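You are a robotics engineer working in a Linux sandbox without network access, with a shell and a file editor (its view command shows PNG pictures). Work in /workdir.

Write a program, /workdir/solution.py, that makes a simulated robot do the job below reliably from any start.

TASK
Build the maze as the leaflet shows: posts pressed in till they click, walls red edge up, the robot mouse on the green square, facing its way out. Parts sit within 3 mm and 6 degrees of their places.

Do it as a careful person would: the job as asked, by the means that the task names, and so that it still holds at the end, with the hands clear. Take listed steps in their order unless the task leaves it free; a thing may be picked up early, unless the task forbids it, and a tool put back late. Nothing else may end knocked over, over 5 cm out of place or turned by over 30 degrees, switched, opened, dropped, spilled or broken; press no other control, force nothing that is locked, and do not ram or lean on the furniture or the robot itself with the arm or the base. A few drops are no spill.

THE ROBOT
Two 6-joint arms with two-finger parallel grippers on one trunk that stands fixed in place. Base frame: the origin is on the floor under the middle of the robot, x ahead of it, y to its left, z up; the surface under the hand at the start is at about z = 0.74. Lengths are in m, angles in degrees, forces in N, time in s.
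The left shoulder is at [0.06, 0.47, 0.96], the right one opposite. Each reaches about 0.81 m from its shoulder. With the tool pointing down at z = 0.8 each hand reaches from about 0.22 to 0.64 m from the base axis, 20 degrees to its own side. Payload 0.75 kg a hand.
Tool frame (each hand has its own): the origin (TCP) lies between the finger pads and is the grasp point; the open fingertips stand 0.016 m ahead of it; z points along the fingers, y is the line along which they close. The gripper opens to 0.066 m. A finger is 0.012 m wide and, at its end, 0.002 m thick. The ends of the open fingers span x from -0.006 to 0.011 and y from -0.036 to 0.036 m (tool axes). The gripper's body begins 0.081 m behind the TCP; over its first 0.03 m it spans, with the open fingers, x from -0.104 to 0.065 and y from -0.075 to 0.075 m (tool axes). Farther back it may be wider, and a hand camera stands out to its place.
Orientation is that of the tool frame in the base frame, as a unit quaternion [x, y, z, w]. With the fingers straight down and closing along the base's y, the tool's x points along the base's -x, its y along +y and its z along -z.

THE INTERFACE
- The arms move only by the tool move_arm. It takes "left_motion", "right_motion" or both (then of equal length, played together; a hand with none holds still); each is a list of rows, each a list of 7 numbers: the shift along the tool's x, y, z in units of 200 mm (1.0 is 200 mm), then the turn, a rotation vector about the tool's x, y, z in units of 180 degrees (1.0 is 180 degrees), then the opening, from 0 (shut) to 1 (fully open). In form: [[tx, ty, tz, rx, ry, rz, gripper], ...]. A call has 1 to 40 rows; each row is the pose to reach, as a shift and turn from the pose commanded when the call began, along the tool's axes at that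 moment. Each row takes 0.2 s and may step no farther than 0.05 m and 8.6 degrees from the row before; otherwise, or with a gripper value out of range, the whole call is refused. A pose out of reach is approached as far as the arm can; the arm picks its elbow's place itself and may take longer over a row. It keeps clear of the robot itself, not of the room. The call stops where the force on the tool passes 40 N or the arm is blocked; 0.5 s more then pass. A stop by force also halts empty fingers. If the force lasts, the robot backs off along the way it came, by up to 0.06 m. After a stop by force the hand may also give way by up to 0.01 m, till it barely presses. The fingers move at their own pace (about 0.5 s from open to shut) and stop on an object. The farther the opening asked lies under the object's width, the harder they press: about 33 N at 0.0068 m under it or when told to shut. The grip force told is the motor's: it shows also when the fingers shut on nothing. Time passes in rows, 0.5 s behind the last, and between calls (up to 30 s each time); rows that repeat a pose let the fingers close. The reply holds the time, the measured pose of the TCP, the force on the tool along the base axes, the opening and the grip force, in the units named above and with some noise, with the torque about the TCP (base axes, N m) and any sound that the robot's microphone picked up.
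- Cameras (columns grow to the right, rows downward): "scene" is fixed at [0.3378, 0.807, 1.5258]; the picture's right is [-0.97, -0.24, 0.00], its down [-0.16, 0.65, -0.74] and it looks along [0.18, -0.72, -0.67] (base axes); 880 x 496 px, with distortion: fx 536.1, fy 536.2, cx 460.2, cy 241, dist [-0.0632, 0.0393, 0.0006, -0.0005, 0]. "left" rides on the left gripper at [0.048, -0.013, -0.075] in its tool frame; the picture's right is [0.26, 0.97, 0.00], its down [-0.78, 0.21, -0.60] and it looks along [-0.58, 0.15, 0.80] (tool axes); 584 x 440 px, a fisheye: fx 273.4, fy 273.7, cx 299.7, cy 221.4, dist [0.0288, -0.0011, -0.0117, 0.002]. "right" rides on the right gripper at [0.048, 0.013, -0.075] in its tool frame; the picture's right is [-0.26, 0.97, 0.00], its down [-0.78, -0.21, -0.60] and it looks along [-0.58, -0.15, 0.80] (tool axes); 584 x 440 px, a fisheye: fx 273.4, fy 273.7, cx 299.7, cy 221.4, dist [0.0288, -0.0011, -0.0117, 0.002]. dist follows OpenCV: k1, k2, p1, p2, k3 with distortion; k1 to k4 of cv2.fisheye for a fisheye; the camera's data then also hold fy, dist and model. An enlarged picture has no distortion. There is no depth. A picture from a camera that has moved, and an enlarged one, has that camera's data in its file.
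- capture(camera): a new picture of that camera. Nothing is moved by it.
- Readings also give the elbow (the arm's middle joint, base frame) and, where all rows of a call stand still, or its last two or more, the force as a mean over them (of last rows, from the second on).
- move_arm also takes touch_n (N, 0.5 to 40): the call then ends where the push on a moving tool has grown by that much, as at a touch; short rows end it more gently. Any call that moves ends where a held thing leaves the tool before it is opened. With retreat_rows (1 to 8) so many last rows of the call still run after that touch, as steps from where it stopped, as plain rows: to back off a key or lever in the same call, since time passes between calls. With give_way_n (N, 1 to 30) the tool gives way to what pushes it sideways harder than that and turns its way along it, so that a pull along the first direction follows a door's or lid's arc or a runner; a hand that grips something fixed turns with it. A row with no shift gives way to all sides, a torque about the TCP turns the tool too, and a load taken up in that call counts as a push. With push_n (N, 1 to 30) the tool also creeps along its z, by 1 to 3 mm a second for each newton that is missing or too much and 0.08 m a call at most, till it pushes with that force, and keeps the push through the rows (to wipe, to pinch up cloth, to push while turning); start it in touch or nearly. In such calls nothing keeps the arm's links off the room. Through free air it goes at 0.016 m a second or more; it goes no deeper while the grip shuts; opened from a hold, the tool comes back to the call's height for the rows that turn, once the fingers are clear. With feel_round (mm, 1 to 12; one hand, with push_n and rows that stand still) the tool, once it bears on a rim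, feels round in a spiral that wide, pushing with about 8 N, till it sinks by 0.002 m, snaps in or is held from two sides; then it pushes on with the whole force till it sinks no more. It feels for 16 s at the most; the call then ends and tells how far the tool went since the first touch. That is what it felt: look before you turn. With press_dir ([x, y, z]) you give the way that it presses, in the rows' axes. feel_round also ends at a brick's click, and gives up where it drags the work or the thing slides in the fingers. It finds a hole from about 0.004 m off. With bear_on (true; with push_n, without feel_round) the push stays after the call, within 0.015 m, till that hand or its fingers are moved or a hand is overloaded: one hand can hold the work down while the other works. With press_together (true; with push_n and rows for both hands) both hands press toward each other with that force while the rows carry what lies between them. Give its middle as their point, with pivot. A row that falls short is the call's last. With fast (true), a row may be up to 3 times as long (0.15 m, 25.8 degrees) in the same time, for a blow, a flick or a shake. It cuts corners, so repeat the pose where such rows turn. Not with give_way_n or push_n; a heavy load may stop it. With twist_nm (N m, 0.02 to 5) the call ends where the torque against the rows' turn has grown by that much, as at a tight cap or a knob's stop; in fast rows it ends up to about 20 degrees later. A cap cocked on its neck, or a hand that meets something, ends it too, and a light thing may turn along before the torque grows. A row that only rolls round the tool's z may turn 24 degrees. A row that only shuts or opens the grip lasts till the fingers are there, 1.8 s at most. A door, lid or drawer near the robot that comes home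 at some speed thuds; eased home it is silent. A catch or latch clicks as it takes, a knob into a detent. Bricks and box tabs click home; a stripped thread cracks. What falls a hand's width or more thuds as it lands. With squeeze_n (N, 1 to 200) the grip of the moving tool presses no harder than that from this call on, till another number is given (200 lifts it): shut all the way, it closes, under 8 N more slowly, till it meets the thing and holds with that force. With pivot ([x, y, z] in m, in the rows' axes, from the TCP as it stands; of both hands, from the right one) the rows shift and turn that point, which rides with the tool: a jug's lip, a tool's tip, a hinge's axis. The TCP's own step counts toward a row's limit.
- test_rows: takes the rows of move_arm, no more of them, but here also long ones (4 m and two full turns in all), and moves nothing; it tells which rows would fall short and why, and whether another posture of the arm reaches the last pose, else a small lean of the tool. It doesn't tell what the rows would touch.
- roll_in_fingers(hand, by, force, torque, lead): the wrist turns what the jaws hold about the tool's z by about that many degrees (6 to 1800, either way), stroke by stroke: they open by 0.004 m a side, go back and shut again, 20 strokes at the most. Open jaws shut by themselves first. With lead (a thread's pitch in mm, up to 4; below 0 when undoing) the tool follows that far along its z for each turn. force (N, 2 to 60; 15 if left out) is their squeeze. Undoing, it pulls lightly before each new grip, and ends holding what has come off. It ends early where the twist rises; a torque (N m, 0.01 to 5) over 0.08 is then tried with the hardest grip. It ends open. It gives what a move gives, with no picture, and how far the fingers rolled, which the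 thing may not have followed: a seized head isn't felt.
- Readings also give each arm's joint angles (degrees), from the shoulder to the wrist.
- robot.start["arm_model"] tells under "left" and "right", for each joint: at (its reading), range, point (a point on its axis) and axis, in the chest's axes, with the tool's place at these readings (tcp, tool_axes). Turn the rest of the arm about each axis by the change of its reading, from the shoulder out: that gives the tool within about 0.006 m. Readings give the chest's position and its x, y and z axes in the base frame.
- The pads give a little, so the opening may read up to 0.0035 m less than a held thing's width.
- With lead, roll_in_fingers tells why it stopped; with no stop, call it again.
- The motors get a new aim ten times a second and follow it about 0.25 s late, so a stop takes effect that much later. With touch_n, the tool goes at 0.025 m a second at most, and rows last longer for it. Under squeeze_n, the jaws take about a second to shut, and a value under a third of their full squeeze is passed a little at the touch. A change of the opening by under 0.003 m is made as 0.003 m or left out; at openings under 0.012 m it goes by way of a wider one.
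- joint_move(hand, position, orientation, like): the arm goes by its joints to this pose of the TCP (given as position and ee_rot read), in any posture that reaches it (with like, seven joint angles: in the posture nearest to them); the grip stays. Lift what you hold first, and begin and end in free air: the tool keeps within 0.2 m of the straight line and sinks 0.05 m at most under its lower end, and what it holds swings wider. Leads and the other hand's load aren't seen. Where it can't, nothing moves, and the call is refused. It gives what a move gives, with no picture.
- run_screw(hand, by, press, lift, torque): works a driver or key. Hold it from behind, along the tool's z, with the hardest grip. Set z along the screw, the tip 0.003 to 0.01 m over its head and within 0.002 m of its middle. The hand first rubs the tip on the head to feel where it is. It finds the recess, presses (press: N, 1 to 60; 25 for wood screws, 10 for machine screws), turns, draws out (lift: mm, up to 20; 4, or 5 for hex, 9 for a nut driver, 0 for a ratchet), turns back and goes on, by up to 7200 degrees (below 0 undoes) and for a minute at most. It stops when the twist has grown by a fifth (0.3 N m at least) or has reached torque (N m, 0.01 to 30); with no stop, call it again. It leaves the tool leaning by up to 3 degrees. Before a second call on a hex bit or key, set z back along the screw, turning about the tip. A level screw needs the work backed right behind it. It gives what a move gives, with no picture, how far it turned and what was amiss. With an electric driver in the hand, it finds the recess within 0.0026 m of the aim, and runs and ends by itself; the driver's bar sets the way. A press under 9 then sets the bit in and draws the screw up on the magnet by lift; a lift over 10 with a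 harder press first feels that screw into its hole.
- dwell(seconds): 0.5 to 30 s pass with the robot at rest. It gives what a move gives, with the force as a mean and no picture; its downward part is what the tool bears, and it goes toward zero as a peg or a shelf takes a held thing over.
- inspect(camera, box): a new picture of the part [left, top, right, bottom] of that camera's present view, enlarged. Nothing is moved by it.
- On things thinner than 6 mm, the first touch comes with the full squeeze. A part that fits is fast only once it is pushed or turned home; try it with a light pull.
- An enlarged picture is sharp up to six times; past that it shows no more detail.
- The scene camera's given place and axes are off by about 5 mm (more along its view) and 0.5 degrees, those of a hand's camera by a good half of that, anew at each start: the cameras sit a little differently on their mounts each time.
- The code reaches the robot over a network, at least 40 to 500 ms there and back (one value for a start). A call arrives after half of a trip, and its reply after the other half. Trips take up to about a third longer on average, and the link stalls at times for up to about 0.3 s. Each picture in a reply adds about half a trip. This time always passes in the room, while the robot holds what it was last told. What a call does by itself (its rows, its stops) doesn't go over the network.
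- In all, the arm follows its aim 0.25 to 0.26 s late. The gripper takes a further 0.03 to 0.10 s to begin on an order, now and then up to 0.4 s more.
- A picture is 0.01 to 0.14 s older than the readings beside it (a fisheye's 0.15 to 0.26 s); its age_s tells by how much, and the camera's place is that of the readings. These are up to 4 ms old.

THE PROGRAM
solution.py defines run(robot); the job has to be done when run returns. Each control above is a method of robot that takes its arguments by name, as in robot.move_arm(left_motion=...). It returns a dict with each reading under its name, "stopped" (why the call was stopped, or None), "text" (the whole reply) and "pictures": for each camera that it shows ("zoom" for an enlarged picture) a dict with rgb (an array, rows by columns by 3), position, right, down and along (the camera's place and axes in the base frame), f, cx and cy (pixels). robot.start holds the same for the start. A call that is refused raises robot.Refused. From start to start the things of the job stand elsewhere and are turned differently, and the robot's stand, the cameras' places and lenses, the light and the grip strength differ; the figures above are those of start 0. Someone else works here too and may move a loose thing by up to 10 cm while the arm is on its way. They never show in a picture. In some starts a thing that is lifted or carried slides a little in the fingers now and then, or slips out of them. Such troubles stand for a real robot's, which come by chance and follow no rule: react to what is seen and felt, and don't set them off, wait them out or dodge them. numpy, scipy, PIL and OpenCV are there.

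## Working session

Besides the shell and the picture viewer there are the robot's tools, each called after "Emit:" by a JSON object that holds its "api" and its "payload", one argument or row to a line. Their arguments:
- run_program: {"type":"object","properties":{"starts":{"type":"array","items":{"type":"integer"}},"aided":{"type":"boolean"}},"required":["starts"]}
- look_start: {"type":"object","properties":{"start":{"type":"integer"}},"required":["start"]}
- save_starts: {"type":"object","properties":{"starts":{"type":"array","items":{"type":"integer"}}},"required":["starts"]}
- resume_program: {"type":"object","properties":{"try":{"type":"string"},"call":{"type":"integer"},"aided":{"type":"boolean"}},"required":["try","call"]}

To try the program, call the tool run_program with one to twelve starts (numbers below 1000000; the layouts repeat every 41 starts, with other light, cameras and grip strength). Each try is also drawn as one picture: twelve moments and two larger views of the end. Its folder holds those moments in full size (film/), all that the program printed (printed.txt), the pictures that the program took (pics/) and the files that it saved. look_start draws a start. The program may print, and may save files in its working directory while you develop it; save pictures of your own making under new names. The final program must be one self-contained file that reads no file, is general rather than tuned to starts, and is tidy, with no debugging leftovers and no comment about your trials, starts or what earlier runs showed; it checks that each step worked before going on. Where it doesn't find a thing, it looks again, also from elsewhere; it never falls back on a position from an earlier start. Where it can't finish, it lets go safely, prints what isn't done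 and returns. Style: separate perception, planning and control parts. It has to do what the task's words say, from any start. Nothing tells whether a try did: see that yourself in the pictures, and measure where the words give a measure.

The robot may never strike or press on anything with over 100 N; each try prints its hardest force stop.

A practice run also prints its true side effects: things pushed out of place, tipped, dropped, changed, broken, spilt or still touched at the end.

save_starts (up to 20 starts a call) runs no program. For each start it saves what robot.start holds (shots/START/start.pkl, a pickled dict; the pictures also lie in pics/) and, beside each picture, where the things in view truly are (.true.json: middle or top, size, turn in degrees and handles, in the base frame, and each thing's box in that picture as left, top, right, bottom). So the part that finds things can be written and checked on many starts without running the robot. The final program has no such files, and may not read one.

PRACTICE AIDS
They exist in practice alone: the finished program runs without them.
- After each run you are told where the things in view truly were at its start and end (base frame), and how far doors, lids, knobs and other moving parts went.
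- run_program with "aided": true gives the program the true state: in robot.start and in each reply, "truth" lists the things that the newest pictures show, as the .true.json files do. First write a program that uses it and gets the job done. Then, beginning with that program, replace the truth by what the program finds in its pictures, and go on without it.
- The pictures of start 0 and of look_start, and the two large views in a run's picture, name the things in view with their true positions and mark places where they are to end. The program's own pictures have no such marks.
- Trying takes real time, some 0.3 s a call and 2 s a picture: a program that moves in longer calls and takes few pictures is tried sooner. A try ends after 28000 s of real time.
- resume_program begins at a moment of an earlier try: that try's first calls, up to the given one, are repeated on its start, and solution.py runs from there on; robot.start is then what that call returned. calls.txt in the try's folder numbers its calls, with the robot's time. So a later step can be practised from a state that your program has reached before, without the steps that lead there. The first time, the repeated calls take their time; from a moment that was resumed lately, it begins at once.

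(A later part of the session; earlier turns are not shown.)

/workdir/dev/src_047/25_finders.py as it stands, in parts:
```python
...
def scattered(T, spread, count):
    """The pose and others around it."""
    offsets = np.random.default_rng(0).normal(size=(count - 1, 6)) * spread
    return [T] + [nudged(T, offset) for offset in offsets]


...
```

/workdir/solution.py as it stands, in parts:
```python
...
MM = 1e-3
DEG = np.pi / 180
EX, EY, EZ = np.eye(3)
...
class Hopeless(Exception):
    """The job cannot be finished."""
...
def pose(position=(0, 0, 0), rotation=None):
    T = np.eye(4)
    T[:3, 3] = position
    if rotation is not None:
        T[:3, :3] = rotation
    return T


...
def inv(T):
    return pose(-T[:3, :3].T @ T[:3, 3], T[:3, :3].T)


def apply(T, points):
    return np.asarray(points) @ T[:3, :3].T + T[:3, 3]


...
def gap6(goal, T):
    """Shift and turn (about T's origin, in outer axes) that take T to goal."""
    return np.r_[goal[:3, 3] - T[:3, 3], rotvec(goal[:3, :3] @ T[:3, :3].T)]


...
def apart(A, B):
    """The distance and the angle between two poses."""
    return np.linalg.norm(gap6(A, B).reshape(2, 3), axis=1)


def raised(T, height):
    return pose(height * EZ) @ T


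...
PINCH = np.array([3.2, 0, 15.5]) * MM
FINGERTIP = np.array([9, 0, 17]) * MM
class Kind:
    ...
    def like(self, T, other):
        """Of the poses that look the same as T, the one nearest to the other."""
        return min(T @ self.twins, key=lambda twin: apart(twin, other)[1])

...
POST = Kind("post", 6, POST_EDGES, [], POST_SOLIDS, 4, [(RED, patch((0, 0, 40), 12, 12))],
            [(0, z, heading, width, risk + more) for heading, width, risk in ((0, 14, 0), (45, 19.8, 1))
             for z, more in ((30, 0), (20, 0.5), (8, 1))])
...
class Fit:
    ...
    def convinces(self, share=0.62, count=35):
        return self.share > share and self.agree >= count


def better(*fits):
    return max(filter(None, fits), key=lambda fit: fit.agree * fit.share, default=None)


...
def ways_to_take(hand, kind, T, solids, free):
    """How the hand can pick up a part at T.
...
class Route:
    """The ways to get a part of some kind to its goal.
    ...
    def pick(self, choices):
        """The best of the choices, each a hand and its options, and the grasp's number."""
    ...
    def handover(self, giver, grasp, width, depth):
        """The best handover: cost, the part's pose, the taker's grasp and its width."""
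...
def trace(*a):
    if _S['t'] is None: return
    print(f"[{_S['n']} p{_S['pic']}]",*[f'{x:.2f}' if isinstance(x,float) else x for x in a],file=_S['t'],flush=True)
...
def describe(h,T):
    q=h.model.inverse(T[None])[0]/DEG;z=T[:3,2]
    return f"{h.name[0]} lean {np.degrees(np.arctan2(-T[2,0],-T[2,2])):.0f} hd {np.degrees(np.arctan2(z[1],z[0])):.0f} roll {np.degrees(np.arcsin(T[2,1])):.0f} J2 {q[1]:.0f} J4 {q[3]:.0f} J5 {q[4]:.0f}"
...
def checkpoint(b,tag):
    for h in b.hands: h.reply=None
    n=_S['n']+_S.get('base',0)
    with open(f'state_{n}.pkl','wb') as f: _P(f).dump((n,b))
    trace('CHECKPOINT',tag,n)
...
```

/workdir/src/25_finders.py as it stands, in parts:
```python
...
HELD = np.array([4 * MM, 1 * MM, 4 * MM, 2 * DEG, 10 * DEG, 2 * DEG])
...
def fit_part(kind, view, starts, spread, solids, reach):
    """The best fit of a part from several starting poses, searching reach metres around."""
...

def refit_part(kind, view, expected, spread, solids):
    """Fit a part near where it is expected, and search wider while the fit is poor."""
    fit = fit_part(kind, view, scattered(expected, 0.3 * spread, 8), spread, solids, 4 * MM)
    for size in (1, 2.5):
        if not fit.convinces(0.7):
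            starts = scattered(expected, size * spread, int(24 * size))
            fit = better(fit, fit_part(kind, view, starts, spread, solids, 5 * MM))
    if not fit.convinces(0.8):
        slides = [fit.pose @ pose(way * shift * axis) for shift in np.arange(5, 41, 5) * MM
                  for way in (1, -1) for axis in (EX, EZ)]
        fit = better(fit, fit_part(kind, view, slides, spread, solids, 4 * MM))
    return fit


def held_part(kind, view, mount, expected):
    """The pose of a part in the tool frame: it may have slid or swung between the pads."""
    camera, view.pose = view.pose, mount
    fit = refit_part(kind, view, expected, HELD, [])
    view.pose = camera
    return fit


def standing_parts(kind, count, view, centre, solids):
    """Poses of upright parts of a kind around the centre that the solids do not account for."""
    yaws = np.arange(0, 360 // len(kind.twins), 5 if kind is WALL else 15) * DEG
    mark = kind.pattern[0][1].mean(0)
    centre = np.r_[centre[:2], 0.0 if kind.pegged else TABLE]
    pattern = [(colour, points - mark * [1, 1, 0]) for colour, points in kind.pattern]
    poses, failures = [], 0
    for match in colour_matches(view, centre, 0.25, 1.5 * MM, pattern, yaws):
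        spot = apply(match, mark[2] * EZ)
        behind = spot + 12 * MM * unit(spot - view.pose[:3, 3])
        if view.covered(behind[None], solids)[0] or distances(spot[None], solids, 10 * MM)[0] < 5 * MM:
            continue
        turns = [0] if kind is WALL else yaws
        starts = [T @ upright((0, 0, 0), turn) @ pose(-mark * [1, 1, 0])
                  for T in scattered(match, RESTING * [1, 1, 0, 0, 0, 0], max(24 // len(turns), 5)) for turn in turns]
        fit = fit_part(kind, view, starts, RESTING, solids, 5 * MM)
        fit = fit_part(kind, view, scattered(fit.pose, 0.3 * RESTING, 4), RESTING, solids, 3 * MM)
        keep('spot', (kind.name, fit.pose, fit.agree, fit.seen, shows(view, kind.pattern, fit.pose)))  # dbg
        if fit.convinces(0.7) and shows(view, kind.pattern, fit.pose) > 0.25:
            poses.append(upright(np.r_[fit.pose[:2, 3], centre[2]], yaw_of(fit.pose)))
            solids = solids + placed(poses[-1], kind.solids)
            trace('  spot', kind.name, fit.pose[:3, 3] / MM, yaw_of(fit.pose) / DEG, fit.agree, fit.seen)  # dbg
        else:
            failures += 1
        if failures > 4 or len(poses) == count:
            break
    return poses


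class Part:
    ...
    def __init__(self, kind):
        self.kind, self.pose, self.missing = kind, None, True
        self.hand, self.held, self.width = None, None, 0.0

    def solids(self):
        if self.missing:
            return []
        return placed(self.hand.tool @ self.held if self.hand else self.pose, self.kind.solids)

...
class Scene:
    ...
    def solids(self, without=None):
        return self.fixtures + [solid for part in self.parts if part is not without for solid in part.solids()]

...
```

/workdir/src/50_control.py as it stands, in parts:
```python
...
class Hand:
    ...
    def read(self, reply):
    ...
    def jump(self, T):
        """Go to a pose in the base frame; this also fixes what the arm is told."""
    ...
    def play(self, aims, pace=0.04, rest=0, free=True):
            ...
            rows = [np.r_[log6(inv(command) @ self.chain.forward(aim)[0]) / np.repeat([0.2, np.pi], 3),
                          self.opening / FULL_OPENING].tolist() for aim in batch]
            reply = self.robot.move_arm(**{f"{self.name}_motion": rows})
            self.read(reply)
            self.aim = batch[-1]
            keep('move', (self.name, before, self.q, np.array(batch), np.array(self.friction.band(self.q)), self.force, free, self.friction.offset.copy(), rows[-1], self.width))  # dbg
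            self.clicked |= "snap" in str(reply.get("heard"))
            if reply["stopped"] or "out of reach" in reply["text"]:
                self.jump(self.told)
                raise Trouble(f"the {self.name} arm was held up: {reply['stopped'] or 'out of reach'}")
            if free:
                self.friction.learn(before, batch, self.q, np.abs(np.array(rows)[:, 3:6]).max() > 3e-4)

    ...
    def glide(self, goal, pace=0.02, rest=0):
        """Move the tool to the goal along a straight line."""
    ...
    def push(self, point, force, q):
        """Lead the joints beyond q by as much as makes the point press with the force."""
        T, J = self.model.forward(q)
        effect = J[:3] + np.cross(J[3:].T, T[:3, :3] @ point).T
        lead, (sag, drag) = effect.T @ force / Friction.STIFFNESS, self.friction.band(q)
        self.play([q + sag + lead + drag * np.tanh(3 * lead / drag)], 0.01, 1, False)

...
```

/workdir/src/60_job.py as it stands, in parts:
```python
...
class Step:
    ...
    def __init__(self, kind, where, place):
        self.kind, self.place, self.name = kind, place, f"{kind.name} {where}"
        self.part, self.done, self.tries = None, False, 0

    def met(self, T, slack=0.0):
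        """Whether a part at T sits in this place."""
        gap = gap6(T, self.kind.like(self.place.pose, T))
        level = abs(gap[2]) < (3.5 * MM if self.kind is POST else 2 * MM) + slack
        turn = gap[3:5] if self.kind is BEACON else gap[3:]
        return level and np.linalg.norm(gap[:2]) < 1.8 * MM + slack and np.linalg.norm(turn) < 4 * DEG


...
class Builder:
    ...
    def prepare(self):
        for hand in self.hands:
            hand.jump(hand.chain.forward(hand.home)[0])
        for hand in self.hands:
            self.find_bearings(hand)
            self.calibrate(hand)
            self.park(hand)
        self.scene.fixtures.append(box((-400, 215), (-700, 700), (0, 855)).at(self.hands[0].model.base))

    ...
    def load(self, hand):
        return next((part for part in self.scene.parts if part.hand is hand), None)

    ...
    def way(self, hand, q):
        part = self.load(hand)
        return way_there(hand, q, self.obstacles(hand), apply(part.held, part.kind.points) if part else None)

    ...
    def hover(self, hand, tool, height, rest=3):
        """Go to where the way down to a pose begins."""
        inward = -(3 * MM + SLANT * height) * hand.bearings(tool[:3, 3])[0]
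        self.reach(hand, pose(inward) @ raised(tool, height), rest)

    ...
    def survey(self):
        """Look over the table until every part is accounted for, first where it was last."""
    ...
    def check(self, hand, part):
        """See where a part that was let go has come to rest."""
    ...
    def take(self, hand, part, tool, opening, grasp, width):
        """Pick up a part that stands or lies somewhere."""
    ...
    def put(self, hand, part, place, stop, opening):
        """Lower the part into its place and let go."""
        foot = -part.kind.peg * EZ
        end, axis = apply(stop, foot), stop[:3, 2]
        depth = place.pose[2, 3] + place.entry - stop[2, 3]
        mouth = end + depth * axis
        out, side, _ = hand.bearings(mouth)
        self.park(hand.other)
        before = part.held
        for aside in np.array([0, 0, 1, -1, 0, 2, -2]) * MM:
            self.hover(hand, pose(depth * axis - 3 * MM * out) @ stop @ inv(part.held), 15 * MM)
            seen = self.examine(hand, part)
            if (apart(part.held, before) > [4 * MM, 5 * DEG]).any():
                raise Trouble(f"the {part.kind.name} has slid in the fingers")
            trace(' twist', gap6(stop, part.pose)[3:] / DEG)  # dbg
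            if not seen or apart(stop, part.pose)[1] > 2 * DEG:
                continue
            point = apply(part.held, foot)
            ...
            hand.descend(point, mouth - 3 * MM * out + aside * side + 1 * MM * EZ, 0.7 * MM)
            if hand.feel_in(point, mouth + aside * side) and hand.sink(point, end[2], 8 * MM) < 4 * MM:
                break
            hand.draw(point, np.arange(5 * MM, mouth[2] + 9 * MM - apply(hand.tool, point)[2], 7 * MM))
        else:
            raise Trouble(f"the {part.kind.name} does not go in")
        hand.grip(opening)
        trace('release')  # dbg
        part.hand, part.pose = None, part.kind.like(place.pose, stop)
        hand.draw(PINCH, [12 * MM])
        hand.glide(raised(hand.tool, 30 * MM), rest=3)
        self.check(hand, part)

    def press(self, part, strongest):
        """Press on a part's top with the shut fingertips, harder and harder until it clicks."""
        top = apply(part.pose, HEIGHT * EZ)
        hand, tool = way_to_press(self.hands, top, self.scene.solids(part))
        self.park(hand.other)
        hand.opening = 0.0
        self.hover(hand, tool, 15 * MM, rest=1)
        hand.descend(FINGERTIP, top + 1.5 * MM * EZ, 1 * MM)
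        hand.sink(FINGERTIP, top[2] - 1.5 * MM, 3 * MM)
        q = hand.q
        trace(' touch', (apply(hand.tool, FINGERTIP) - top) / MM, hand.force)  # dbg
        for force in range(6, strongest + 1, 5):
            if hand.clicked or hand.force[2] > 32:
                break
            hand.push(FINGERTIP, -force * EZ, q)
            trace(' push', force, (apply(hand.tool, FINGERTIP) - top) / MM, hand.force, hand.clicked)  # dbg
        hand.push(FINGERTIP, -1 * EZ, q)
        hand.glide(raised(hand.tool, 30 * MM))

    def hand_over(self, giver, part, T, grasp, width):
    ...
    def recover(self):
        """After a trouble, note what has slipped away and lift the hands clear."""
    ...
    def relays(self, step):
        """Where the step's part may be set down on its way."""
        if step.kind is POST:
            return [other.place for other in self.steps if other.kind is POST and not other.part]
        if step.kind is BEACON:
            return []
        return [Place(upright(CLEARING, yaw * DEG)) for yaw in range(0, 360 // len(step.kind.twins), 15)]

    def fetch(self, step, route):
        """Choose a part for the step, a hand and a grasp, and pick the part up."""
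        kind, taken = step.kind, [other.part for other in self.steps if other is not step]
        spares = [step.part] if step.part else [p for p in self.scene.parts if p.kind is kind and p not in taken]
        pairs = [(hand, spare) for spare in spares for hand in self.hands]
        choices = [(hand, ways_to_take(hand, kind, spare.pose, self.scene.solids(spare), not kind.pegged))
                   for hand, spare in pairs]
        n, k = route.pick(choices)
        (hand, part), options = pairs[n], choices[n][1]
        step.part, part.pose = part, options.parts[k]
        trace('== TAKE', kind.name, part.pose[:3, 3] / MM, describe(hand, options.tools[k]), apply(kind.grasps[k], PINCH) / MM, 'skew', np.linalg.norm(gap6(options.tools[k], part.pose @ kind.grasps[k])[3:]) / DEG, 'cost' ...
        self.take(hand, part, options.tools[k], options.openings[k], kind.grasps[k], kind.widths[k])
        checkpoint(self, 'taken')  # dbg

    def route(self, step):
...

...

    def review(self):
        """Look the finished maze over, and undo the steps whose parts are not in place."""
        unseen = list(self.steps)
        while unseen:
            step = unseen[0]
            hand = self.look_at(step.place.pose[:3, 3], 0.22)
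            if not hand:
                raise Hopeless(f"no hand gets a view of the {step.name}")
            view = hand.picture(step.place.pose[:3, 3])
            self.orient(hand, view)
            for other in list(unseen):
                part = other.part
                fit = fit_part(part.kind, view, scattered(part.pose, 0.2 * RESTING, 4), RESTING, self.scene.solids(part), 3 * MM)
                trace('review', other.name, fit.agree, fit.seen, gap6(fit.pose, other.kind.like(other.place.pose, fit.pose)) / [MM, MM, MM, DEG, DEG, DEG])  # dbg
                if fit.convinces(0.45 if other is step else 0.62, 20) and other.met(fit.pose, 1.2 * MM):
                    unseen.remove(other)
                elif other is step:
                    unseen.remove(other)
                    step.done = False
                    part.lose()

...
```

```bash
cd /workdir; python3 - <<'E'
p='src/25_finders.py';s=open(p).read()
s=s.replace("if fit.convinces(0.7) and shows","if fit.convinces(0.72, 55) and shows")
s=s.replace('''def refit_part(kind, view, expected, spread, solids):
    """Fit a part near where it is expected, and search wider while the fit is poor."""
    fit = fit_part(kind, view, scattered(expected, 0.3 * spread, 8), spread, solids, 4 * MM)
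    for size in (1, 2.5):
        if not fit.convinces(0.7):
            starts = scattered(expected, size * spread, int(24 * size))
            fit = better(fit, fit_part(kind, view, starts, spread, solids, 5 * MM))
''','''def refit_part(kind, view, expected, spread, solids, pivot=None):
    """Fit a part near where it is expected, and search wider while the fit is poor."""
    fit, about = None, pose(apply(expected, kind.middle) if pivot is None else pivot)
    for size, count in ((0.3, 8), (1, 24), (2.5, 60)):
        starts = [T @ inv(about) @ expected for T in scattered(about, size * spread, count)]
        fit = better(fit, fit_part(kind, view, starts, spread, solids, 4 * MM))
        if fit.convinces(0.7):
            break
''')
s=s.replace("refit_part(kind, view, expected, HELD, [])","refit_part(kind, view, expected, HELD, [], PINCH)")
s=s.replace("        self.hand, self.held, self.width = None, None, 0.0\n","        self.hand, self.held, self.width = None, None, 0.0\n        self.clicked = False\n")
open(p,'w').write(s)
p='src/50_control.py';s=open(p).read()
s=s.replace("self.jump(self.told)","self.jump(raised(self.told, 15 * MM))")
open(p,'w').write(s)
p='src/60_job.py';s=open(p).read()
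s=s.replace("self.part, self.done, self.tries = None, False, 0","self.part, self.route, self.done, self.tries = None, None, False, 0")
s=s.replace('''        before = part.held
        for aside''','''        before, hand.clicked = part.held, False
        for aside''')
s=s.replace("part.hand, part.pose = None, part.kind.like(place.pose, stop)","part.hand, part.pose, part.clicked = None, part.kind.like(place.pose, stop), hand.clicked")
s=s.replace("        hand.opening = 0.0\n        self.hover(hand, tool, 15 * MM, rest=1)","        hand.opening, hand.clicked = 0.0, False\n        self.hover(hand, tool, 15 * MM, rest=1)")
s=s.replace('''        hand.push(FINGERTIP, -1 * EZ, q)
        hand.glide(raised(hand.tool, 30 * MM))
''','''        part.clicked = hand.clicked
        hand.push(FINGERTIP, -1 * EZ, q)
        hand.glide(raised(hand.tool, 30 * MM), rest=0 if part.clicked else 3)
        if not part.clicked:
            self.check(hand, part)
''')
s=s.replace('''        for hand in self.hands:
            part = self.load(hand)
            if part and hand.width < 0.5''','''        reply = self.robot.dwell(seconds=1)
        for hand in self.hands:
            hand.read(reply)
            part = self.load(hand)
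            if part and hand.width < 0.5''')
a=s.index("    def fetch(self");b=s.index("    def review")
s=s[:a]+'''    def fetch(self, step):
        """Choose a part for the step, a hand and a grasp, and pick the part up."""
        kind, taken = step.kind, [other.part for other in self.steps]
        step.route = Route(self.hands, kind, step.place, self.relays(step), self.meetings, self.scene.solids(step.part))
        spares = [step.part] if step.part else [p for p in self.scene.parts if p.kind is kind and p not in taken]
        pairs = [(hand, spare) for spare in spares for hand in self.hands]
        choices = [(hand, ways_to_take(hand, kind, spare.pose, self.scene.solids(spare), not kind.pegged))
                   for hand, spare in pairs]
        n, k = step.route.pick(choices)
        (hand, part), options = pairs[n], choices[n][1]
        step.part, part.pose, step.route.solids = part, options.parts[k], self.scene.solids(part)
        trace('== TAKE', kind.name, part.pose[:3, 3] / MM, describe(hand, options.tools[k]), apply(kind.grasps[k], PINCH) / MM, 'skew', np.linalg.norm(gap6(options.tools[k], part.pose @ kind.grasps[k])[3:]) / DEG, 'cost', options.costs[k])  # dbg
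        self.take(hand, part, options.tools[k], options.openings[k], kind.grasps[k], kind.widths[k])
        checkpoint(self, 'taken')  # dbg

    def carry(self, step):
        """Take the part that is held one leg further: to its place, a relay or the other hand."""
        part = step.part
        hand, grasp = part.hand, inv(part.held)
        cost, place, stop, opening = step.route.put(hand, grasp, part.width)
        if np.isfinite(cost):
            trace('== PUT', part.kind.name, 'goal' if place is step.place else 'relay', stop[:3, 3] / MM, describe(hand, stop @ grasp), 'cost', cost)  # dbg
            self.put(hand, part, place, stop, opening)
            return
        for depth in (1, 2):
            cost, T, new, width = step.route.handover(hand, grasp, part.width, depth)
            if np.isfinite(cost):
                trace('== HANDOVER', cost, describe(hand, T @ grasp), describe(hand.other, T @ new))  # dbg
                self.hand_over(hand, part, T, new, width)
                return
        raise Hopeless(f"the {part.kind.name} cannot be brought to its place as it is held")

    def advance(self, step):
        """Do the next thing that the step needs."""
        self.survey()
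        part = step.part
        if not part:
            self.fetch(step)
        elif part.hand:
            self.carry(step)
        elif part.clicked:
            # A post that has clicked stays, even if it was only set down on its way.
            filled = min(self.steps, key=lambda other: apart(other.place.pose, part.pose)[0])
            step.part, filled.part, filled.done = None, part, True
        elif not step.met(part.pose, 0.4 * MM * step.tries):
            step.tries += step.met(part.pose, 3 * MM) and step.tries < 3
            self.fetch(step)
        elif step.kind is POST and step.tries < 3:
            step.tries += 1
            self.press(part, 36)
        else:
            step.done = True

    def install(self, step):
        """Work at the step until it is done, with a limit to moves and to troubles."""
        troubles = 0
        for _ in range(40):
            try:
                self.advance(step)
            except Trouble as trouble:
                trace('TROUBLE', trouble)  # dbg
                print(f"{step.name}: {trouble}")
                self.recover()
                checkpoint(self, 'recovered')  # dbg
                troubles += 1
            if step.done:
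                return
            if troubles > 12:
                break
        raise Hopeless(f"the {step.name} does not get into place")

'''+s[b:]
s=s.replace("return [other.place for other in self.steps if other.kind is POST and not other.part]","return [other.place for other in self.steps if other.kind is POST and not other.part and other is not step]")
s=s.replace("part.clicked = None, part.kind.like(place.pose, stop), hand.clicked","part.clicked = None, part.kind.like(place.pose, stop), hand.clicked and part.kind is POST")
open(p,'w').write(s)
E
python3 dev/build.py dev; python3 -m pyflakes solution.py 2>/dev/null | head
```

```text
(no output)
```

Emit:
{"api": "run_program", "payload": {
  "starts": [2,5,7,8,9,10,11,12],
  "aided": true
}}

```text
start 2: the program ran to its end; ended at 789 s after 592 calls; force stops 0; side effects: none; picture: runs/051_start2/film.png
truly, at the start (base frame, m): maze wall middle [0.354, -0.282, 0.76], turned -108.0 degrees; maze wall middle [0.367, -0.184, 0.76], turned -71.0 degrees; maze wall middle [0.541, -0.272, 0.76], turned -82.0 degrees; maze wall middle [0.598, -0.297, 0.76], turned -96.0 degrees; maze wall middle [0.649, -0.286, 0.76], turned -90.0 degrees; maze wall middle [0.686, -0.32, 0.76], turned -88.0 degrees; goal beacon middle [0.645, 0.265, 0.77], turned 90.0 degrees; robot mouse middle [0.743, 0.363, 0.756], turned -64.0 degrees; maze post middle [0.455, 0.325, 0.768], turned -90.0 degrees; maze post middle [0.505, 0.325, 0.768], turned -90.0 degrees; maze post middle [0.555, 0.325, 0.768], turned -90.0 degrees; maze post middle [0.455, 0.275, 0.768], turned -90.0 degrees; maze post middle [0.505, 0.275, 0.768], turned -90.0 degrees; maze post middle [0.555, 0.275, 0.768], turned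 -90.0 degrees
truly, at the end (base frame, m): maze wall middle [0.334, -0.331, 0.746], turned -104.0 degrees; maze wall middle [0.605, 0.135, 0.772], turned -90.0 degrees; maze wall middle [0.47, 0.09, 0.772], turned 0.0 degrees; maze wall middle [0.515, 0.045, 0.772], turned -90.0 degrees; maze wall middle [0.649, -0.286, 0.76], turned -90.0 degrees; maze wall middle [0.686, -0.32, 0.76], turned -88.0 degrees; goal beacon middle [0.645, 0.265, 0.77], turned 90.0 degrees; robot mouse middle [0.743, 0.363, 0.756], turned -64.0 degrees; maze post middle [0.515, 0.09, 0.768], turned -1.0 degrees; maze post middle [0.515, 0.0, 0.768], turned -90.0 degrees; maze post middle [0.605, 0.09, 0.768], turned 0.0 degrees; maze post middle [0.605, 0.0, 0.768], turned 179.0 degrees; maze post middle [0.515, -0.09, 0.768], turned -180.0 degrees; maze post middle [0.605, -0.09, 0.768], turned -91.0 degrees
wall from (2, 2) to (2, 3): the right arm was held up: stopped in row 4 (right hand): the held thing left the tool; the commanded pose is now the measured one
Giving up: a wall is nowhere to be seen
Not done: wall from (2, 2) to (2, 3), wall from (2, 2) to (3, 2), wall from (3, 1) to (3, 2), beacon on the gold square, mouse on the green square

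start 5: the program ran to its end; ended at 1062 s after 762 calls; force stops 0; side effects: none; picture: runs/051_start5/film.png
truly, at the start (base frame, m): maze wall middle [0.34, -0.266, 0.76], turned -101.0 degrees; maze wall middle [0.452, -0.272, 0.76], turned -78.0 degrees; maze wall middle [0.544, -0.289, 0.76], turned -78.0 degrees; maze wall middle [0.493, -0.338, 0.76], turned -84.0 degrees; maze wall middle [0.601, -0.277, 0.76], turned -122.0 degrees; maze wall middle [0.754, -0.232, 0.76], turned -116.0 degrees; goal beacon middle [0.645, 0.265, 0.77], turned 90.0 degrees; robot mouse middle [0.635, 0.354, 0.756], turned -54.0 degrees; maze post middle [0.455, 0.325, 0.768], turned -90.0 degrees; maze post middle [0.505, 0.325, 0.768], turned -90.0 degrees; maze post middle [0.555, 0.325, 0.768], turned -90.0 degrees; maze post middle [0.455, 0.275, 0.768], turned -90.0 degrees; maze post middle [0.505, 0.275, 0.768], turned -90.0 degrees; maze post middle [0.555, 0.275, 0.768], turned -90.0 degrees
truly, at the end (base frame, m): maze wall middle [0.605, -0.045, 0.772], turned 90.0 degrees; maze wall middle [0.47, 0.09, 0.772], turned 0.0 degrees; maze wall middle [0.515, 0.045, 0.772], turned -90.0 degrees; maze wall middle [0.65, 0.0, 0.772], turned -180.0 degrees; maze wall middle [0.605, 0.135, 0.772], turned -90.0 degrees; maze wall middle [0.56, -0.09, 0.772], turned 179.0 degrees; goal beacon middle [0.65, -0.045, 0.77], turned 35.0 degrees; robot mouse middle [0.471, 0.134, 0.768], turned -91.0 degrees; maze post middle [0.515, 0.09, 0.768], turned -1.0 degrees; maze post middle [0.515, 0.0, 0.768], turned -89.0 degrees; maze post middle [0.605, 0.09, 0.768], turned -2.0 degrees; maze post middle [0.605, 0.0, 0.768], turned -180.0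 degrees; maze post middle [0.515, -0.09, 0.768], turned 180.0 degrees; maze post middle [0.605, -0.09, 0.768], turned 179.0 degrees
wall from (1, 0) to (1, 1): the wall has slid in the fingers
wall from (2, 2) to (2, 3): the wall has slid in the fingers
Giving up: a post is nowhere to be seen
Not done: post at (3, 2)

start 7: the program ran to its end; ended at 412 s after 251 calls; force stops 0; side effects: none; picture: runs/051_start7/film.png
truly, at the start (base frame, m): maze wall middle [0.337, -0.291, 0.76], turned -88.0 degrees; maze wall middle [0.407, -0.26, 0.76], turned -99.0 degrees; maze wall middle [0.524, -0.338, 0.76], turned -69.0 degrees; maze wall middle [0.579, -0.342, 0.76], turned -106.0 degrees; maze wall middle [0.647, -0.278, 0.76], turned -94.0 degrees; maze wall middle [0.685, -0.262, 0.76], turned -83.0 degrees; goal beacon middle [0.645, 0.265, 0.77], turned 90.0 degrees; robot mouse middle [0.731, 0.247, 0.756], turned -38.0 degrees; maze post middle [0.455, 0.325, 0.768], turned -90.0 degrees; maze post middle [0.505, 0.325, 0.768], turned -90.0 degrees; maze post middle [0.555, 0.325, 0.768], turned -90.0 degrees; maze post middle [0.455, 0.275, 0.768], turned -90.0 degrees; maze post middle [0.505, 0.275, 0.768], turned -90.0 degrees; maze post middle [0.555, 0.275, 0.768], turned -90.0 degrees
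truly, at the end (base frame, m): maze wall middle [0.337, -0.291, 0.76], turned -88.0 degrees; maze wall middle [0.407, -0.26, 0.76], turned -99.0 degrees; maze wall middle [0.524, -0.338, 0.76], turned -69.0 degrees; maze wall middle [0.579, -0.342, 0.76], turned -106.0 degrees; maze wall middle [0.647, -0.278, 0.76], turned -94.0 degrees; maze wall middle [0.685, -0.262, 0.76], turned -83.0 degrees; goal beacon middle [0.645, 0.265, 0.77], turned 90.0 degrees; robot mouse middle [0.731, 0.247, 0.756], turned -38.0 degrees; maze post middle [0.455, 0.325, 0.768], turned -90.0 degrees; maze post middle [0.505, 0.325, 0.768], turned -90.0 degrees; maze post middle [0.555, 0.325, 0.768], turned -90.0 degrees; maze post middle [0.636, 0.064, 0.759], turned 78.0 degrees; maze post middle [0.505, 0.275, 0.768], turned -90.0 degrees
post at (2, 2): the left arm was held up: stopped in row 13 (left hand): the held thing left the tool; the commanded pose is now the measured one
Giving up: a post is nowhere to be seen
Not done: post at (2, 2), post at (3, 1), post at (1, 2), post at (2, 1), post at (1, 1), wall from (0, 2) to (1, 2), wall from (1, 1) to (2, 1), wall from (1, 0) to (1, 1), wall from (2, 2) to (2, 3), wall from (2, 2) to (3, 2), wall from (3, 1) to (3, 2), beacon on the gold square, mouse on the green square

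start 8: the program ran to its end; ended at 1095 s after 720 calls; force stops 0; side effects: none; picture: runs/051_start8/film.png
truly, at the start (base frame, m): maze wall middle [0.365, -0.281, 0.76], turned -92.0 degrees; maze wall middle [0.46, -0.328, 0.76], turned -78.0 degrees; maze wall middle [0.513, -0.263, 0.76], turned -87.0 degrees; maze wall middle [0.578, -0.29, 0.76], turned -84.0 degrees; maze wall middle [0.631, -0.293, 0.76], turned -89.0 degrees; maze wall middle [0.687, -0.301, 0.76], turned -97.0 degrees; goal beacon middle [0.645, 0.265, 0.77], turned 90.0 degrees; robot mouse middle [0.749, 0.308, 0.756], turned -46.0 degrees; maze post middle [0.455, 0.325, 0.768], turned -90.0 degrees; maze post middle [0.505, 0.325, 0.768], turned -90.0 degrees; maze post middle [0.555, 0.325, 0.768], turned -90.0 degrees; maze post middle [0.455, 0.275, 0.768], turned -90.0 degrees; maze post middle [0.505, 0.275, 0.768], turned -90.0 degrees; maze post middle [0.555, 0.275, 0.768], turned -90.0 degrees
truly, at the end (base frame, m): maze wall middle [0.65, 0.0, 0.772], turned 0.0 degrees; maze wall middle [0.515, 0.045, 0.772], turned -90.0 degrees; maze wall middle [0.605, 0.135, 0.772], turned -90.0 degrees; maze wall middle [0.47, 0.09, 0.772], turned 0.0 degrees; maze wall middle [0.605, -0.045, 0.772], turned -90.0 degrees; maze wall middle [0.56, -0.09, 0.772], turned -180.0 degrees; goal beacon middle [0.65, -0.045, 0.77], turned 2.0 degrees; robot mouse middle [0.472, 0.136, 0.768], turned -91.0 degrees; maze post middle [0.515, 0.09, 0.768], turned -1.0 degrees; maze post middle [0.515, 0.0, 0.768], turned -90.0 degrees; maze post middle [0.605, 0.09, 0.768], turned 0.0 degrees; maze post middle [0.605, 0.0, 0.768], turned 179.0 degrees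; maze post middle [0.515, -0.09, 0.768], turned 180.0 degrees; maze post middle [0.605, -0.09, 0.768], turned -91.0 degrees
The maze is built.

start 9: the program ran to its end; ended at 676 s after 419 calls; force stops 0; side effects: none; picture: runs/051_start9/film.png
truly, at the start (base frame, m): maze wall middle [0.355, -0.191, 0.76], turned -109.0 degrees; maze wall middle [0.47, -0.272, 0.76], turned -127.0 degrees; maze wall middle [0.524, -0.301, 0.76], turned -85.0 degrees; maze wall middle [0.59, -0.265, 0.76], turned -78.0 degrees; maze wall middle [0.629, -0.322, 0.76], turned -92.0 degrees; maze wall middle [0.667, -0.353, 0.76], turned -88.0 degrees; goal beacon middle [0.645, 0.265, 0.77], turned 90.0 degrees; robot mouse middle [0.723, 0.325, 0.756], turned -83.0 degrees; maze post middle [0.455, 0.325, 0.768], turned -90.0 degrees; maze post middle [0.505, 0.325, 0.768], turned -90.0 degrees; maze post middle [0.555, 0.325, 0.768], turned -90.0 degrees; maze post middle [0.455, 0.275, 0.768], turned -90.0 degrees; maze post middle [0.505, 0.275, 0.768], turned -90.0 degrees; maze post middle [0.555, 0.275, 0.768], turned -90.0 degrees
truly, at the end (base frame, m): maze wall middle [0.355, -0.191, 0.76], turned -109.0 degrees; maze wall middle [0.47, -0.272, 0.76], turned -127.0 degrees; maze wall middle [0.524, -0.301, 0.76], turned -85.0 degrees; maze wall middle [0.59, -0.265, 0.76], turned -78.0 degrees; maze wall middle [0.629, -0.322, 0.76], turned -92.0 degrees; maze wall middle [0.667, -0.353, 0.76], turned -88.0 degrees; goal beacon middle [0.645, 0.265, 0.77], turned 90.0 degrees; robot mouse middle [0.723, 0.325, 0.756], turned -83.0 degrees; maze post middle [0.455, 0.325, 0.768], turned -90.0 degrees; maze post middle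 [0.505, 0.325, 0.768], turned -90.0 degrees; maze post middle [0.555, 0.325, 0.768], turned -90.0 degrees; maze post middle [0.605, 0.0, 0.768], turned -180.0 degrees; maze post middle [0.349, 0.001, 0.765], turned -127.0 degrees; maze post middle [0.605, -0.09, 0.768], turned 179.0 degrees
post at (3, 1): the post does not go in
post at (3, 1): the post does not go in
post at (3, 1): the post does not go in
post at (3, 1): the post does not go in
post at (3, 1): the post does not go in
post at (3, 1): the post does not go in
post at (3, 1): the post does not go in
post at (3, 1): the post does not go in
post at (3, 1): the post does not go in
post at (3, 1): the post does not go in
post at (3, 1): the post does not go in
post at (3, 1): the post does not go in
post at (3, 1): the post does not go in
Giving up: the post at (3, 1) does not get into place
Not done: post at (3, 1), post at (1, 2), post at (2, 1), post at (1, 1), wall from (0, 2) to (1, 2), wall from (1, 1) to (2, 1), wall from (1, 0) to (1, 1), wall from (2, 2) to (2, 3), wall from (2, 2) to (3, 2), wall from (3, 1) to (3, 2), beacon on the gold square, mouse on the green square

start 10: the program ran to its end; ended at 942 s after 753 calls; force stops 0; side effects: none; picture: runs/051_start10/film.png
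truly, at the start (base frame, m): maze wall middle [0.4, -0.308, 0.76], turned -112.0 degrees; maze wall middle [0.464, -0.343, 0.76], turned -73.0 degrees; maze wall middle [0.533, -0.335, 0.76], turned -82.0 degrees; maze wall middle [0.6, -0.311, 0.76], turned -91.0 degrees; maze wall middle [0.636, -0.265, 0.76], turned -101.0 degrees; maze wall middle [0.729, -0.27, 0.76], turned -115.0 degrees; goal beacon middle [0.645, 0.265, 0.77], turned 90.0 degrees; robot mouse middle [0.673, 0.364, 0.756], turned -52.0 degrees; maze post middle [0.455, 0.325, 0.768], turned -90.0 degrees; maze post middle [0.505, 0.325, 0.768], turned -90.0 degrees; maze post middle [0.555, 0.325, 0.768], turned -90.0 degrees; maze post middle [0.455, 0.275, 0.768], turned -90.0 degrees; maze post middle [0.505, 0.275, 0.768], turned -90.0 degrees; maze post middle [0.555, 0.275, 0.768], turned -90.0 degrees
truly, at the end (base frame, m): maze wall middle [0.605, -0.045, 0.772], turned -90.0 degrees; maze wall middle [0.47, 0.091, 0.772], turned 0.0 degrees; maze wall middle [0.605, 0.135, 0.772], turned -90.0 degrees; maze wall middle [0.515, 0.045, 0.772], turned -90.0 degrees; maze wall middle [0.65, 0.0, 0.772], turned -180.0 degrees; maze wall middle [0.56, -0.09, 0.772], turned 179.0 degrees; goal beacon middle [0.65, -0.045, 0.77], turned 16.0 degrees; robot mouse middle [0.471, 0.135, 0.768], turned -92.0 degrees; maze post middle [0.515, 0.09, 0.768], turned -2.0 degrees; maze post middle [0.515, 0.0, 0.768], turned -90.0 degrees; maze post middle [0.605, 0.09, 0.768], turned 0.0 degrees; maze post middle [0.605, 0.0, 0.768], turned -180.0 degrees; maze post middle [0.515, -0.09, 0.768], turned -180.0 degrees; maze post middle [0.605, -0.09, 0.768], turned 179.0 degrees
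beacon on the gold square: the beacon has slid in the fingers
The maze is built.

start 11: the program ran to its end; ended at 967 s after 743 calls; force stops 3, the hardest at 40 N; side effects: none; picture: runs/051_start11/film.png
truly, at the start (base frame, m): maze wall middle [0.353, -0.238, 0.76], turned -60.0 degrees; maze wall middle [0.452, -0.314, 0.76], turned -94.0 degrees; maze wall middle [0.521, -0.262, 0.76], turned -121.0 degrees; maze wall middle [0.581, -0.28, 0.76], turned -73.0 degrees; maze wall middle [0.647, -0.333, 0.76], turned -84.0 degrees; maze wall middle [0.684, -0.272, 0.76], turned -95.0 degrees; goal beacon middle [0.645, 0.265, 0.77], turned 90.0 degrees; robot mouse middle [0.606, 0.406, 0.756], turned -98.0 degrees; maze post middle [0.455, 0.325, 0.768], turned -90.0 degrees; maze post middle [0.505, 0.325, 0.768], turned -90.0 degrees; maze post middle [0.555, 0.325, 0.768], turned -90.0 degrees; maze post middle [0.455, 0.275, 0.768], turned -90.0 degrees; maze post middle [0.505, 0.275, 0.768], turned -90.0 degrees; maze post middle [0.555, 0.275, 0.768], turned -90.0 degrees
truly, at the end (base frame, m): maze wall middle [0.65, 0.0, 0.772], turned -179.0 degrees; maze wall middle [0.515, 0.045, 0.772], turned -90.0 degrees; maze wall middle [0.605, 0.135, 0.772], turned -89.0 degrees; maze wall middle [0.47, 0.09, 0.772], turned 0.0 degrees; maze wall middle [0.605, -0.045, 0.772], turned -90.0 degrees; maze wall middle [0.56, -0.089, 0.772], turned -180.0 degrees; goal beacon middle [0.348, -0.001, 0.768], turned 34.0 degrees; robot mouse middle [0.606, 0.406, 0.756], turned -98.0 degrees; maze post middle [0.515, 0.09, 0.768], turned -1.0 degrees; maze post middle [0.515, 0.0, 0.768], turned 180.0 degrees; maze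 post middle [0.605, 0.09, 0.768], turned 1.0 degrees; maze post middle [0.605, 0.0, 0.768], turned -180.0 degrees; maze post middle [0.515, -0.09, 0.768], turned 179.0 degrees; maze post middle [0.605, -0.09, 0.768], turned 180.0 degrees
beacon on the gold square: the right arm was held up: stopped in row 1 (right hand): the force on the tool passed its limit at 40 N (the readings are from after the stop); the commanded pose is now the measured one
beacon on the gold square: the right arm was held up: stopped in row 1 (right hand): the force on the tool passed its limit at 40 N (the readings are from after the stop); the commanded pose is now the measured one
Giving up: the right arm was held up: stopped in row 2 (right hand): the force on the tool passed its limit at 40 N (the readings are from after the stop); the commanded pose is now the measured one
Not done: beacon on the gold square, mouse on the green square

start 12: the program ran to its end; ended at 926 s after 742 calls; force stops 0; side effects: none; picture: runs/051_start12/film.png
truly, at the start (base frame, m): maze wall middle [0.423, -0.308, 0.76], turned -58.0 degrees; maze wall middle [0.481, -0.28, 0.76], turned -82.0 degrees; maze wall middle [0.538, -0.308, 0.76], turned -85.0 degrees; maze wall middle [0.581, -0.272, 0.76], turned -86.0 degrees; maze wall middle [0.629, -0.285, 0.76], turned -109.0 degrees; maze wall middle [0.689, -0.317, 0.76], turned -90.0 degrees; goal beacon middle [0.645, 0.265, 0.77], turned 90.0 degrees; robot mouse middle [0.765, 0.298, 0.756], turned -63.0 degrees; maze post middle [0.455, 0.325, 0.768], turned -90.0 degrees; maze post middle [0.505, 0.325, 0.768], turned -90.0 degrees; maze post middle [0.555, 0.325, 0.768], turned -90.0 degrees; maze post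 middle [0.455, 0.275, 0.768], turned -90.0 degrees; maze post middle [0.505, 0.275, 0.768], turned -90.0 degrees; maze post middle [0.555, 0.275, 0.768], turned -90.0 degrees
truly, at the end (base frame, m): maze wall middle [0.605, -0.045, 0.772], turned 90.0 degrees; maze wall middle [0.65, 0.0, 0.772], turned -180.0 degrees; maze wall middle [0.47, 0.09, 0.772], turned 0.0 degrees; maze wall middle [0.605, 0.135, 0.772], turned -90.0 degrees; maze wall middle [0.515, 0.045, 0.772], turned -90.0 degrees; maze wall middle [0.56, -0.09, 0.772], turned 180.0 degrees; goal beacon middle [0.65, -0.045, 0.77], turned 29.0 degrees; robot mouse middle [0.471, 0.135, 0.768], turned -92.0 degrees; maze post middle [0.515, 0.09, 0.768], turned -1.0 degrees; maze post middle [0.515, 0.0, 0.768], turned -87.0 degrees; maze post middle [0.605, 0.09, 0.768], turned 0.0 degrees; maze post middle [0.605, 0.0, 0.768], turned -180.0 degrees; maze post middle [0.515, -0.09, 0.768], turned 90.0 degrees; maze post middle [0.605, -0.09, 0.768], turned 180.0 degrees
post at (3, 1): the post has slid in the fingers
wall from (0, 2) to (1, 2): the wall has slid in the fingers
The maze is built.
```

```bash
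cd /workdir; grep review runs/051_start5/trace.txt | awk '{k=$4$5$6$7$8$9$10; print}' | grep "post at (3, 2)" | cut -c1-200;  grep -c review runs/051_start{5,8,10,12}/trace.txt; echo; grep -n "PUT\|TAKE" runs/051_start9/trace.txt | sed -n 1,9p | cut -c1-200; awk '/PUT post/{n++} n==3' runs/051_start9/trace.txt | head -12 | cut -c1-250; echo; awk '/TAKE beacon/{n++} n>=1' runs/051_start11/trace.txt | grep -v "down\|miss" | cut -c1-230 | head -50
```

```text
[672 p125] review post at (3, 2) 98 133 [-1.51 -0.5   2.59  0.21 -0.07 -5.2 ]
runs/051_start5/trace.txt:23
runs/051_start8/trace.txt:24
runs/051_start10/trace.txt:22
runs/051_start12/trace.txt:22

43:[73 p43] == TAKE post [ -5.12 275.13   0.  ] l lean 40 hd -90 roll 0 J2 45 J4 47 J5 58 [ 0.  0. 30.] skew 0.00 cost 0.36
56:[86 p45] == PUT post relay [-45.    0.    1.5] l lean 40 hd -90 roll 1 J2 58 J4 42 J5 48 cost 6.94
74:[103 p47] == TAKE post [-45.25   0.97   2.4 ] r lean 40 hd 90 roll 0 J2 57 J4 45 J5 48 [ 0.  0. 30.] skew 0.00 cost 0.65
89:[118 p49] == PUT post goal [ 45.  -90.    1.5] r lean 37 hd -0 roll 0 J2 57 J4 -35 J5 42 cost 0.54
113:[140 p51] == TAKE post [-105.12  275.35    0.  ] l lean 40 hd 45 roll 0 J2 34 J4 -53 J5 53 [ 0.  0. 30.] skew 0.00 cost 1.58
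125:[152 p53] == PUT post goal [45.   0.   1.5] l lean 40 hd -46 roll -0 J2 64 J4 6 J5 32 cost 2.29
151:[177 p55] == TAKE post [-55.2 275.3   0. ] l lean 40 hd 45 roll 0 J2 39 J4 -52 J5 54 [ 0.  0. 30.] skew 0.00 cost 1.48
163:[189 p57] == PUT post goal [-45.  -90.    1.5] l lean 40 hd -46 roll -0 J2 65 J4 -8 J5 33 cost 2.47
182:[207 p64] == PUT post goal [-45.  -90.    1.5] l lean 40 hd -46 roll -0 J2 65 J4 -8 J5 33 cost 2.47
[152 p53] == PUT post goal [45.   0.   1.5] l lean 40 hd -46 roll -0 J2 64 J4 6 J5 32 cost 2.29
[154 p54] examine 178 190 slip [ 0.    0.06  0.23 -0.06  0.1  -0.05] board 116 125 [-0.16 -0.43  0.35] at [41.12  4.53 29.14] TRUE d [-0.   0.4 -0.6] dyaw -0.4 tilt 0/0.4
[154 p54]  twist [ 0.19  0.39 -0.37]
[154 p54]    from [-2.83  0.89 19.14]
[155 p54]    down 8.07 [-3.17  1.26  7.62]
[156 p54]    down 2.54 [-2.21 -0.58  2.21]
[157 p54]    down 0.00 [-0.42 -2.01  0.04]
[158 p54]    fix [ 0.02 -2.06 -0.16]
[159 p54]    fix [ 0.26 -2.   -1.28]
[160 p54]    fix [ 0.77 -1.98 -1.44]
[161 p54]    feel [-2.  0.] [-1.28 -1.57 -0.62] [-15.63  -1.53   5.3 ]
[162 p54]    feel [-0.78  0.  ] [-0.48 -0.2  -3.05] [-15.71   0.39   2.9 ]

[643 p113] == TAKE beacon [ 84.91 264.95   0.  ] l lean 55 hd -63 roll 0 J2 55 J4 73 J5 45 [ 0.  0. 12.] skew 0.00 cost 1.01
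[646 p114] locate beacon 146 177 [ 85.42 265.14   0.79] moved [ 0.51  0.19  0.79 -1.37 -1.25  2.99] TRUE d [-0.  -0.6 -1. ] dyaw -0.4 tilt 0/1.9
[647 p114]    from [-9.79  1.32 53.6 ]
[653 p114]    fix [ 0.31  0.68 -0.65]
[654 p114] clasp 22.60 24.00 [-4.16  1.25  3.68] [ 0.19 -1.19 -0.34]
[655 p114]    draw [-0.7  -0.99  1.98] [-2.2 -0.3 -6.2]
[656 p114]    draw [ 0.91 -0.43  9.45] [-0.1 -0.9 -5.6]
[658 p115] examine 182 224 slip [-1.17  0.7  -0.15  0.8  -0.88 -1.32] board 19 26 [-0.15 -0.16  0.25] at [ 86.95 263.15  44.68] TRUE d [-0.2  0.   0.1] dyaw -0.9 tilt 2/2.7
[658 p115] CHECKPOINT taken 658
[658 p115] == HANDOVER 14.24 l lean 46 hd -106 roll -10 J2 41 J4 53 J5 53 r lean 48 hd 94 roll 11 J2 32 J4 72 J5 41
[660 p116] examine 179 224 slip [ 0.02 -0.01 -0.01 -0.71  0.07 -0.11] board 79 91 [-0.25  0.42 -0.14] at [-164.9     3.31   82.08] TRUE d [-0.2  0.5  0.2] dyaw -1.8 tilt 15/13.4
[662 p117] locate beacon 145 177 [-164.06    4.38   84.04] moved [ 0.84  1.07  1.96  4.32 -0.28 -1.68] TRUE d [ 0.1  0.9 -1.5] dyaw -0.0 tilt 15/16.5
[667 p117] clasp 18.30 20.00 [-4.76 -5.1   2.11] [ 0.6   0.7  -0.53]
[671 p118] examine 130 150 slip [-0.07 -0.75  0.31  1.29 -0.5   1.51] board 156 193 [ 0.19 -0.94 -0.02] at [-162.68    5.44   82.94] TRUE d [-0.1  1.1 -0.4] dyaw 1.9 tilt 15/16.9
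[671 p118] == PUT beacon goal [ 90.  -45.    1.5] r lean 39 hd 32 roll 0 J2 64 J4 3 J5 33 cost 2.49
[673 p119] examine 131 156 slip [ 0.43 -0.58  0.42  0.85  0.49 -0.34] board 97 100 [0.68 0.71 0.74] at [ 85.55 -51.33  25.88] TRUE d [ 0.6  0.  -1.1] dyaw -1.7 tilt 4/1.0
[673 p119]  twist [0.93 0.36 0.25]
[673 p119]    from [-4.35 -2.72 15.38]
[677 p119]    feel [-2.  0.] [-0.41 -0.1  -0.48] [-19.73   0.1    3.1 ]
[678 p119]    feel [0.09 0.  ] [ 0.9  -0.46 -3.17] [-21.11   0.23   2.2 ]
[679 p119]    sink [ 92.92 -43.6    1.18] [-17.9 -12.4   3.1]
[680 p119]    sink [ 94.24 -42.53   1.07] [-18.1 -13.3   3.5]
[681 p119] release
[682 p119]    draw [ 1.95 -2.24 17.49] [-12.2  -9.4   1.2]
[684 p120] check beacon 125 179 [ 89.54 -45.32   2.99] moved [-0.46 -0.32  2.99  0.47 -1.51  2.54] TRUE d [ 0.9  0.5 -3.2] dyaw -4.5 tilt 0/1.6
[684 p120] == TAKE beacon [ 89.54 -45.32   2.99] r lean 42 hd 18 roll 0 J2 64 J4 -17 J5 36 [ 0.  0. 34.] skew 0.00 cost 3.42
[686 p121] locate beacon 122 154 [ 89.41 -46.08   1.4 ] moved [-0.13 -0.76 -1.6   0.17 -0.29 -7.91] TRUE d [ 1.2  1.2 -1.6] dyaw 3.4 tilt 0/1.9
[687 p121]    from [-6.73 -2.32 35.17]
[692 p121] clasp 18.30 20.00 [-1.81 -1.15  2.08] [1.62 0.59 0.79]
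[693 p121]    draw [-1.87  0.46  1.72] [-14.  -13.    2.1]
[694 p121]    draw [-2.95  0.65  7.29] [-8.7 -6.5 -0.5]
[696 p122] examine 127 152 slip [-2.43 -0.3   3.59 -0.67 -0.98  0.91] board 178 181 [-0.65  0.28  0.59] at [ 91.03 -46.29  46.04] TRUE d [-1.3 -0.2 -0.2] dyaw 2.7 tilt 2/2.7
[696 p122] CHECKPOINT taken 696
[696 p122] == PUT beacon goal [ 90.  -45.    1.5] r lean 39 hd 14 roll -1 J2 68 J4 -16 J5 43 cost 3.21
[698 p123] examine 133 151 slip [ 0.1   0.   -0.17  0.02  0.02  0.11] board 115 124 [0.61 0.43 1.12] at [ 85.01 -45.28  31.76] TRUE d [-0.8 -0.5  0. ] dyaw 3.1 tilt 1/1.0
[698 p123]  twist [-0.68  0.76  0.09]
[698 p123]    from [-1.05  2.69 21.26]
[703 p123]    feel [-2.  0.] [-1.94 -1.11 -0.76] [-20.53  -0.69   3.3 ]
[704 p123]    feel [-1.94 -1.11] [-0.39 -0.84 -0.15] [-0.44 -0.79  2.5 ]
[705 p123]    feel [0.11 0.  ] [-0.17 -0.38 -1.39] [-20.65  -0.85   3.5 ]
[706 p123]    feel [-0.17 -0.38] [ 0.68 -0.44 -2.11] [-20.24  -1.14   2.7 ]
[707 p123]    feel [ 0.68 -0.44] [ 0.76 -0.47 -2.22] [-14.81   1.12   3.6 ]
[708 p123]    feel [1.68 0.  ] [ 1.55 -0.37 -1.18] [-25.16  -3.03   2.7 ]
[709 p123]    feel [2.68 0.  ] [4.64 0.19 6.72] [-30.64  -1.94   5.5 ]
[711 p124] examine 119 150 slip [-2.64  0.52  2.7  -1.69 -1.33  0.98] board 80 85 [0.41 0.31 0.95] at [ 87.85 -48.25  25.8 ] TRUE d [-1.6 -0.   1. ] dyaw 2.9 tilt 4/2.5
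[711 p124]  twist [-2.32  0.89 -0.09]
[713 p125] examine 122 149 slip [-0.01  0.04 -0.09 -0.   -0.14  0.18] board 74 84 [0.13 0.32 0.48] at [ 84.67 -51.26  26.6 ] TRUE d [-1.6  0.4  1.2] dyaw 3.4 tilt 3/0.5
[713 p125]  twist [-0.41  0.28  0.44]
[713 p125]    from [-4.9  -2.95 16.1 ]
[717 p125]    fix [1.84 0.5  5.47]
```

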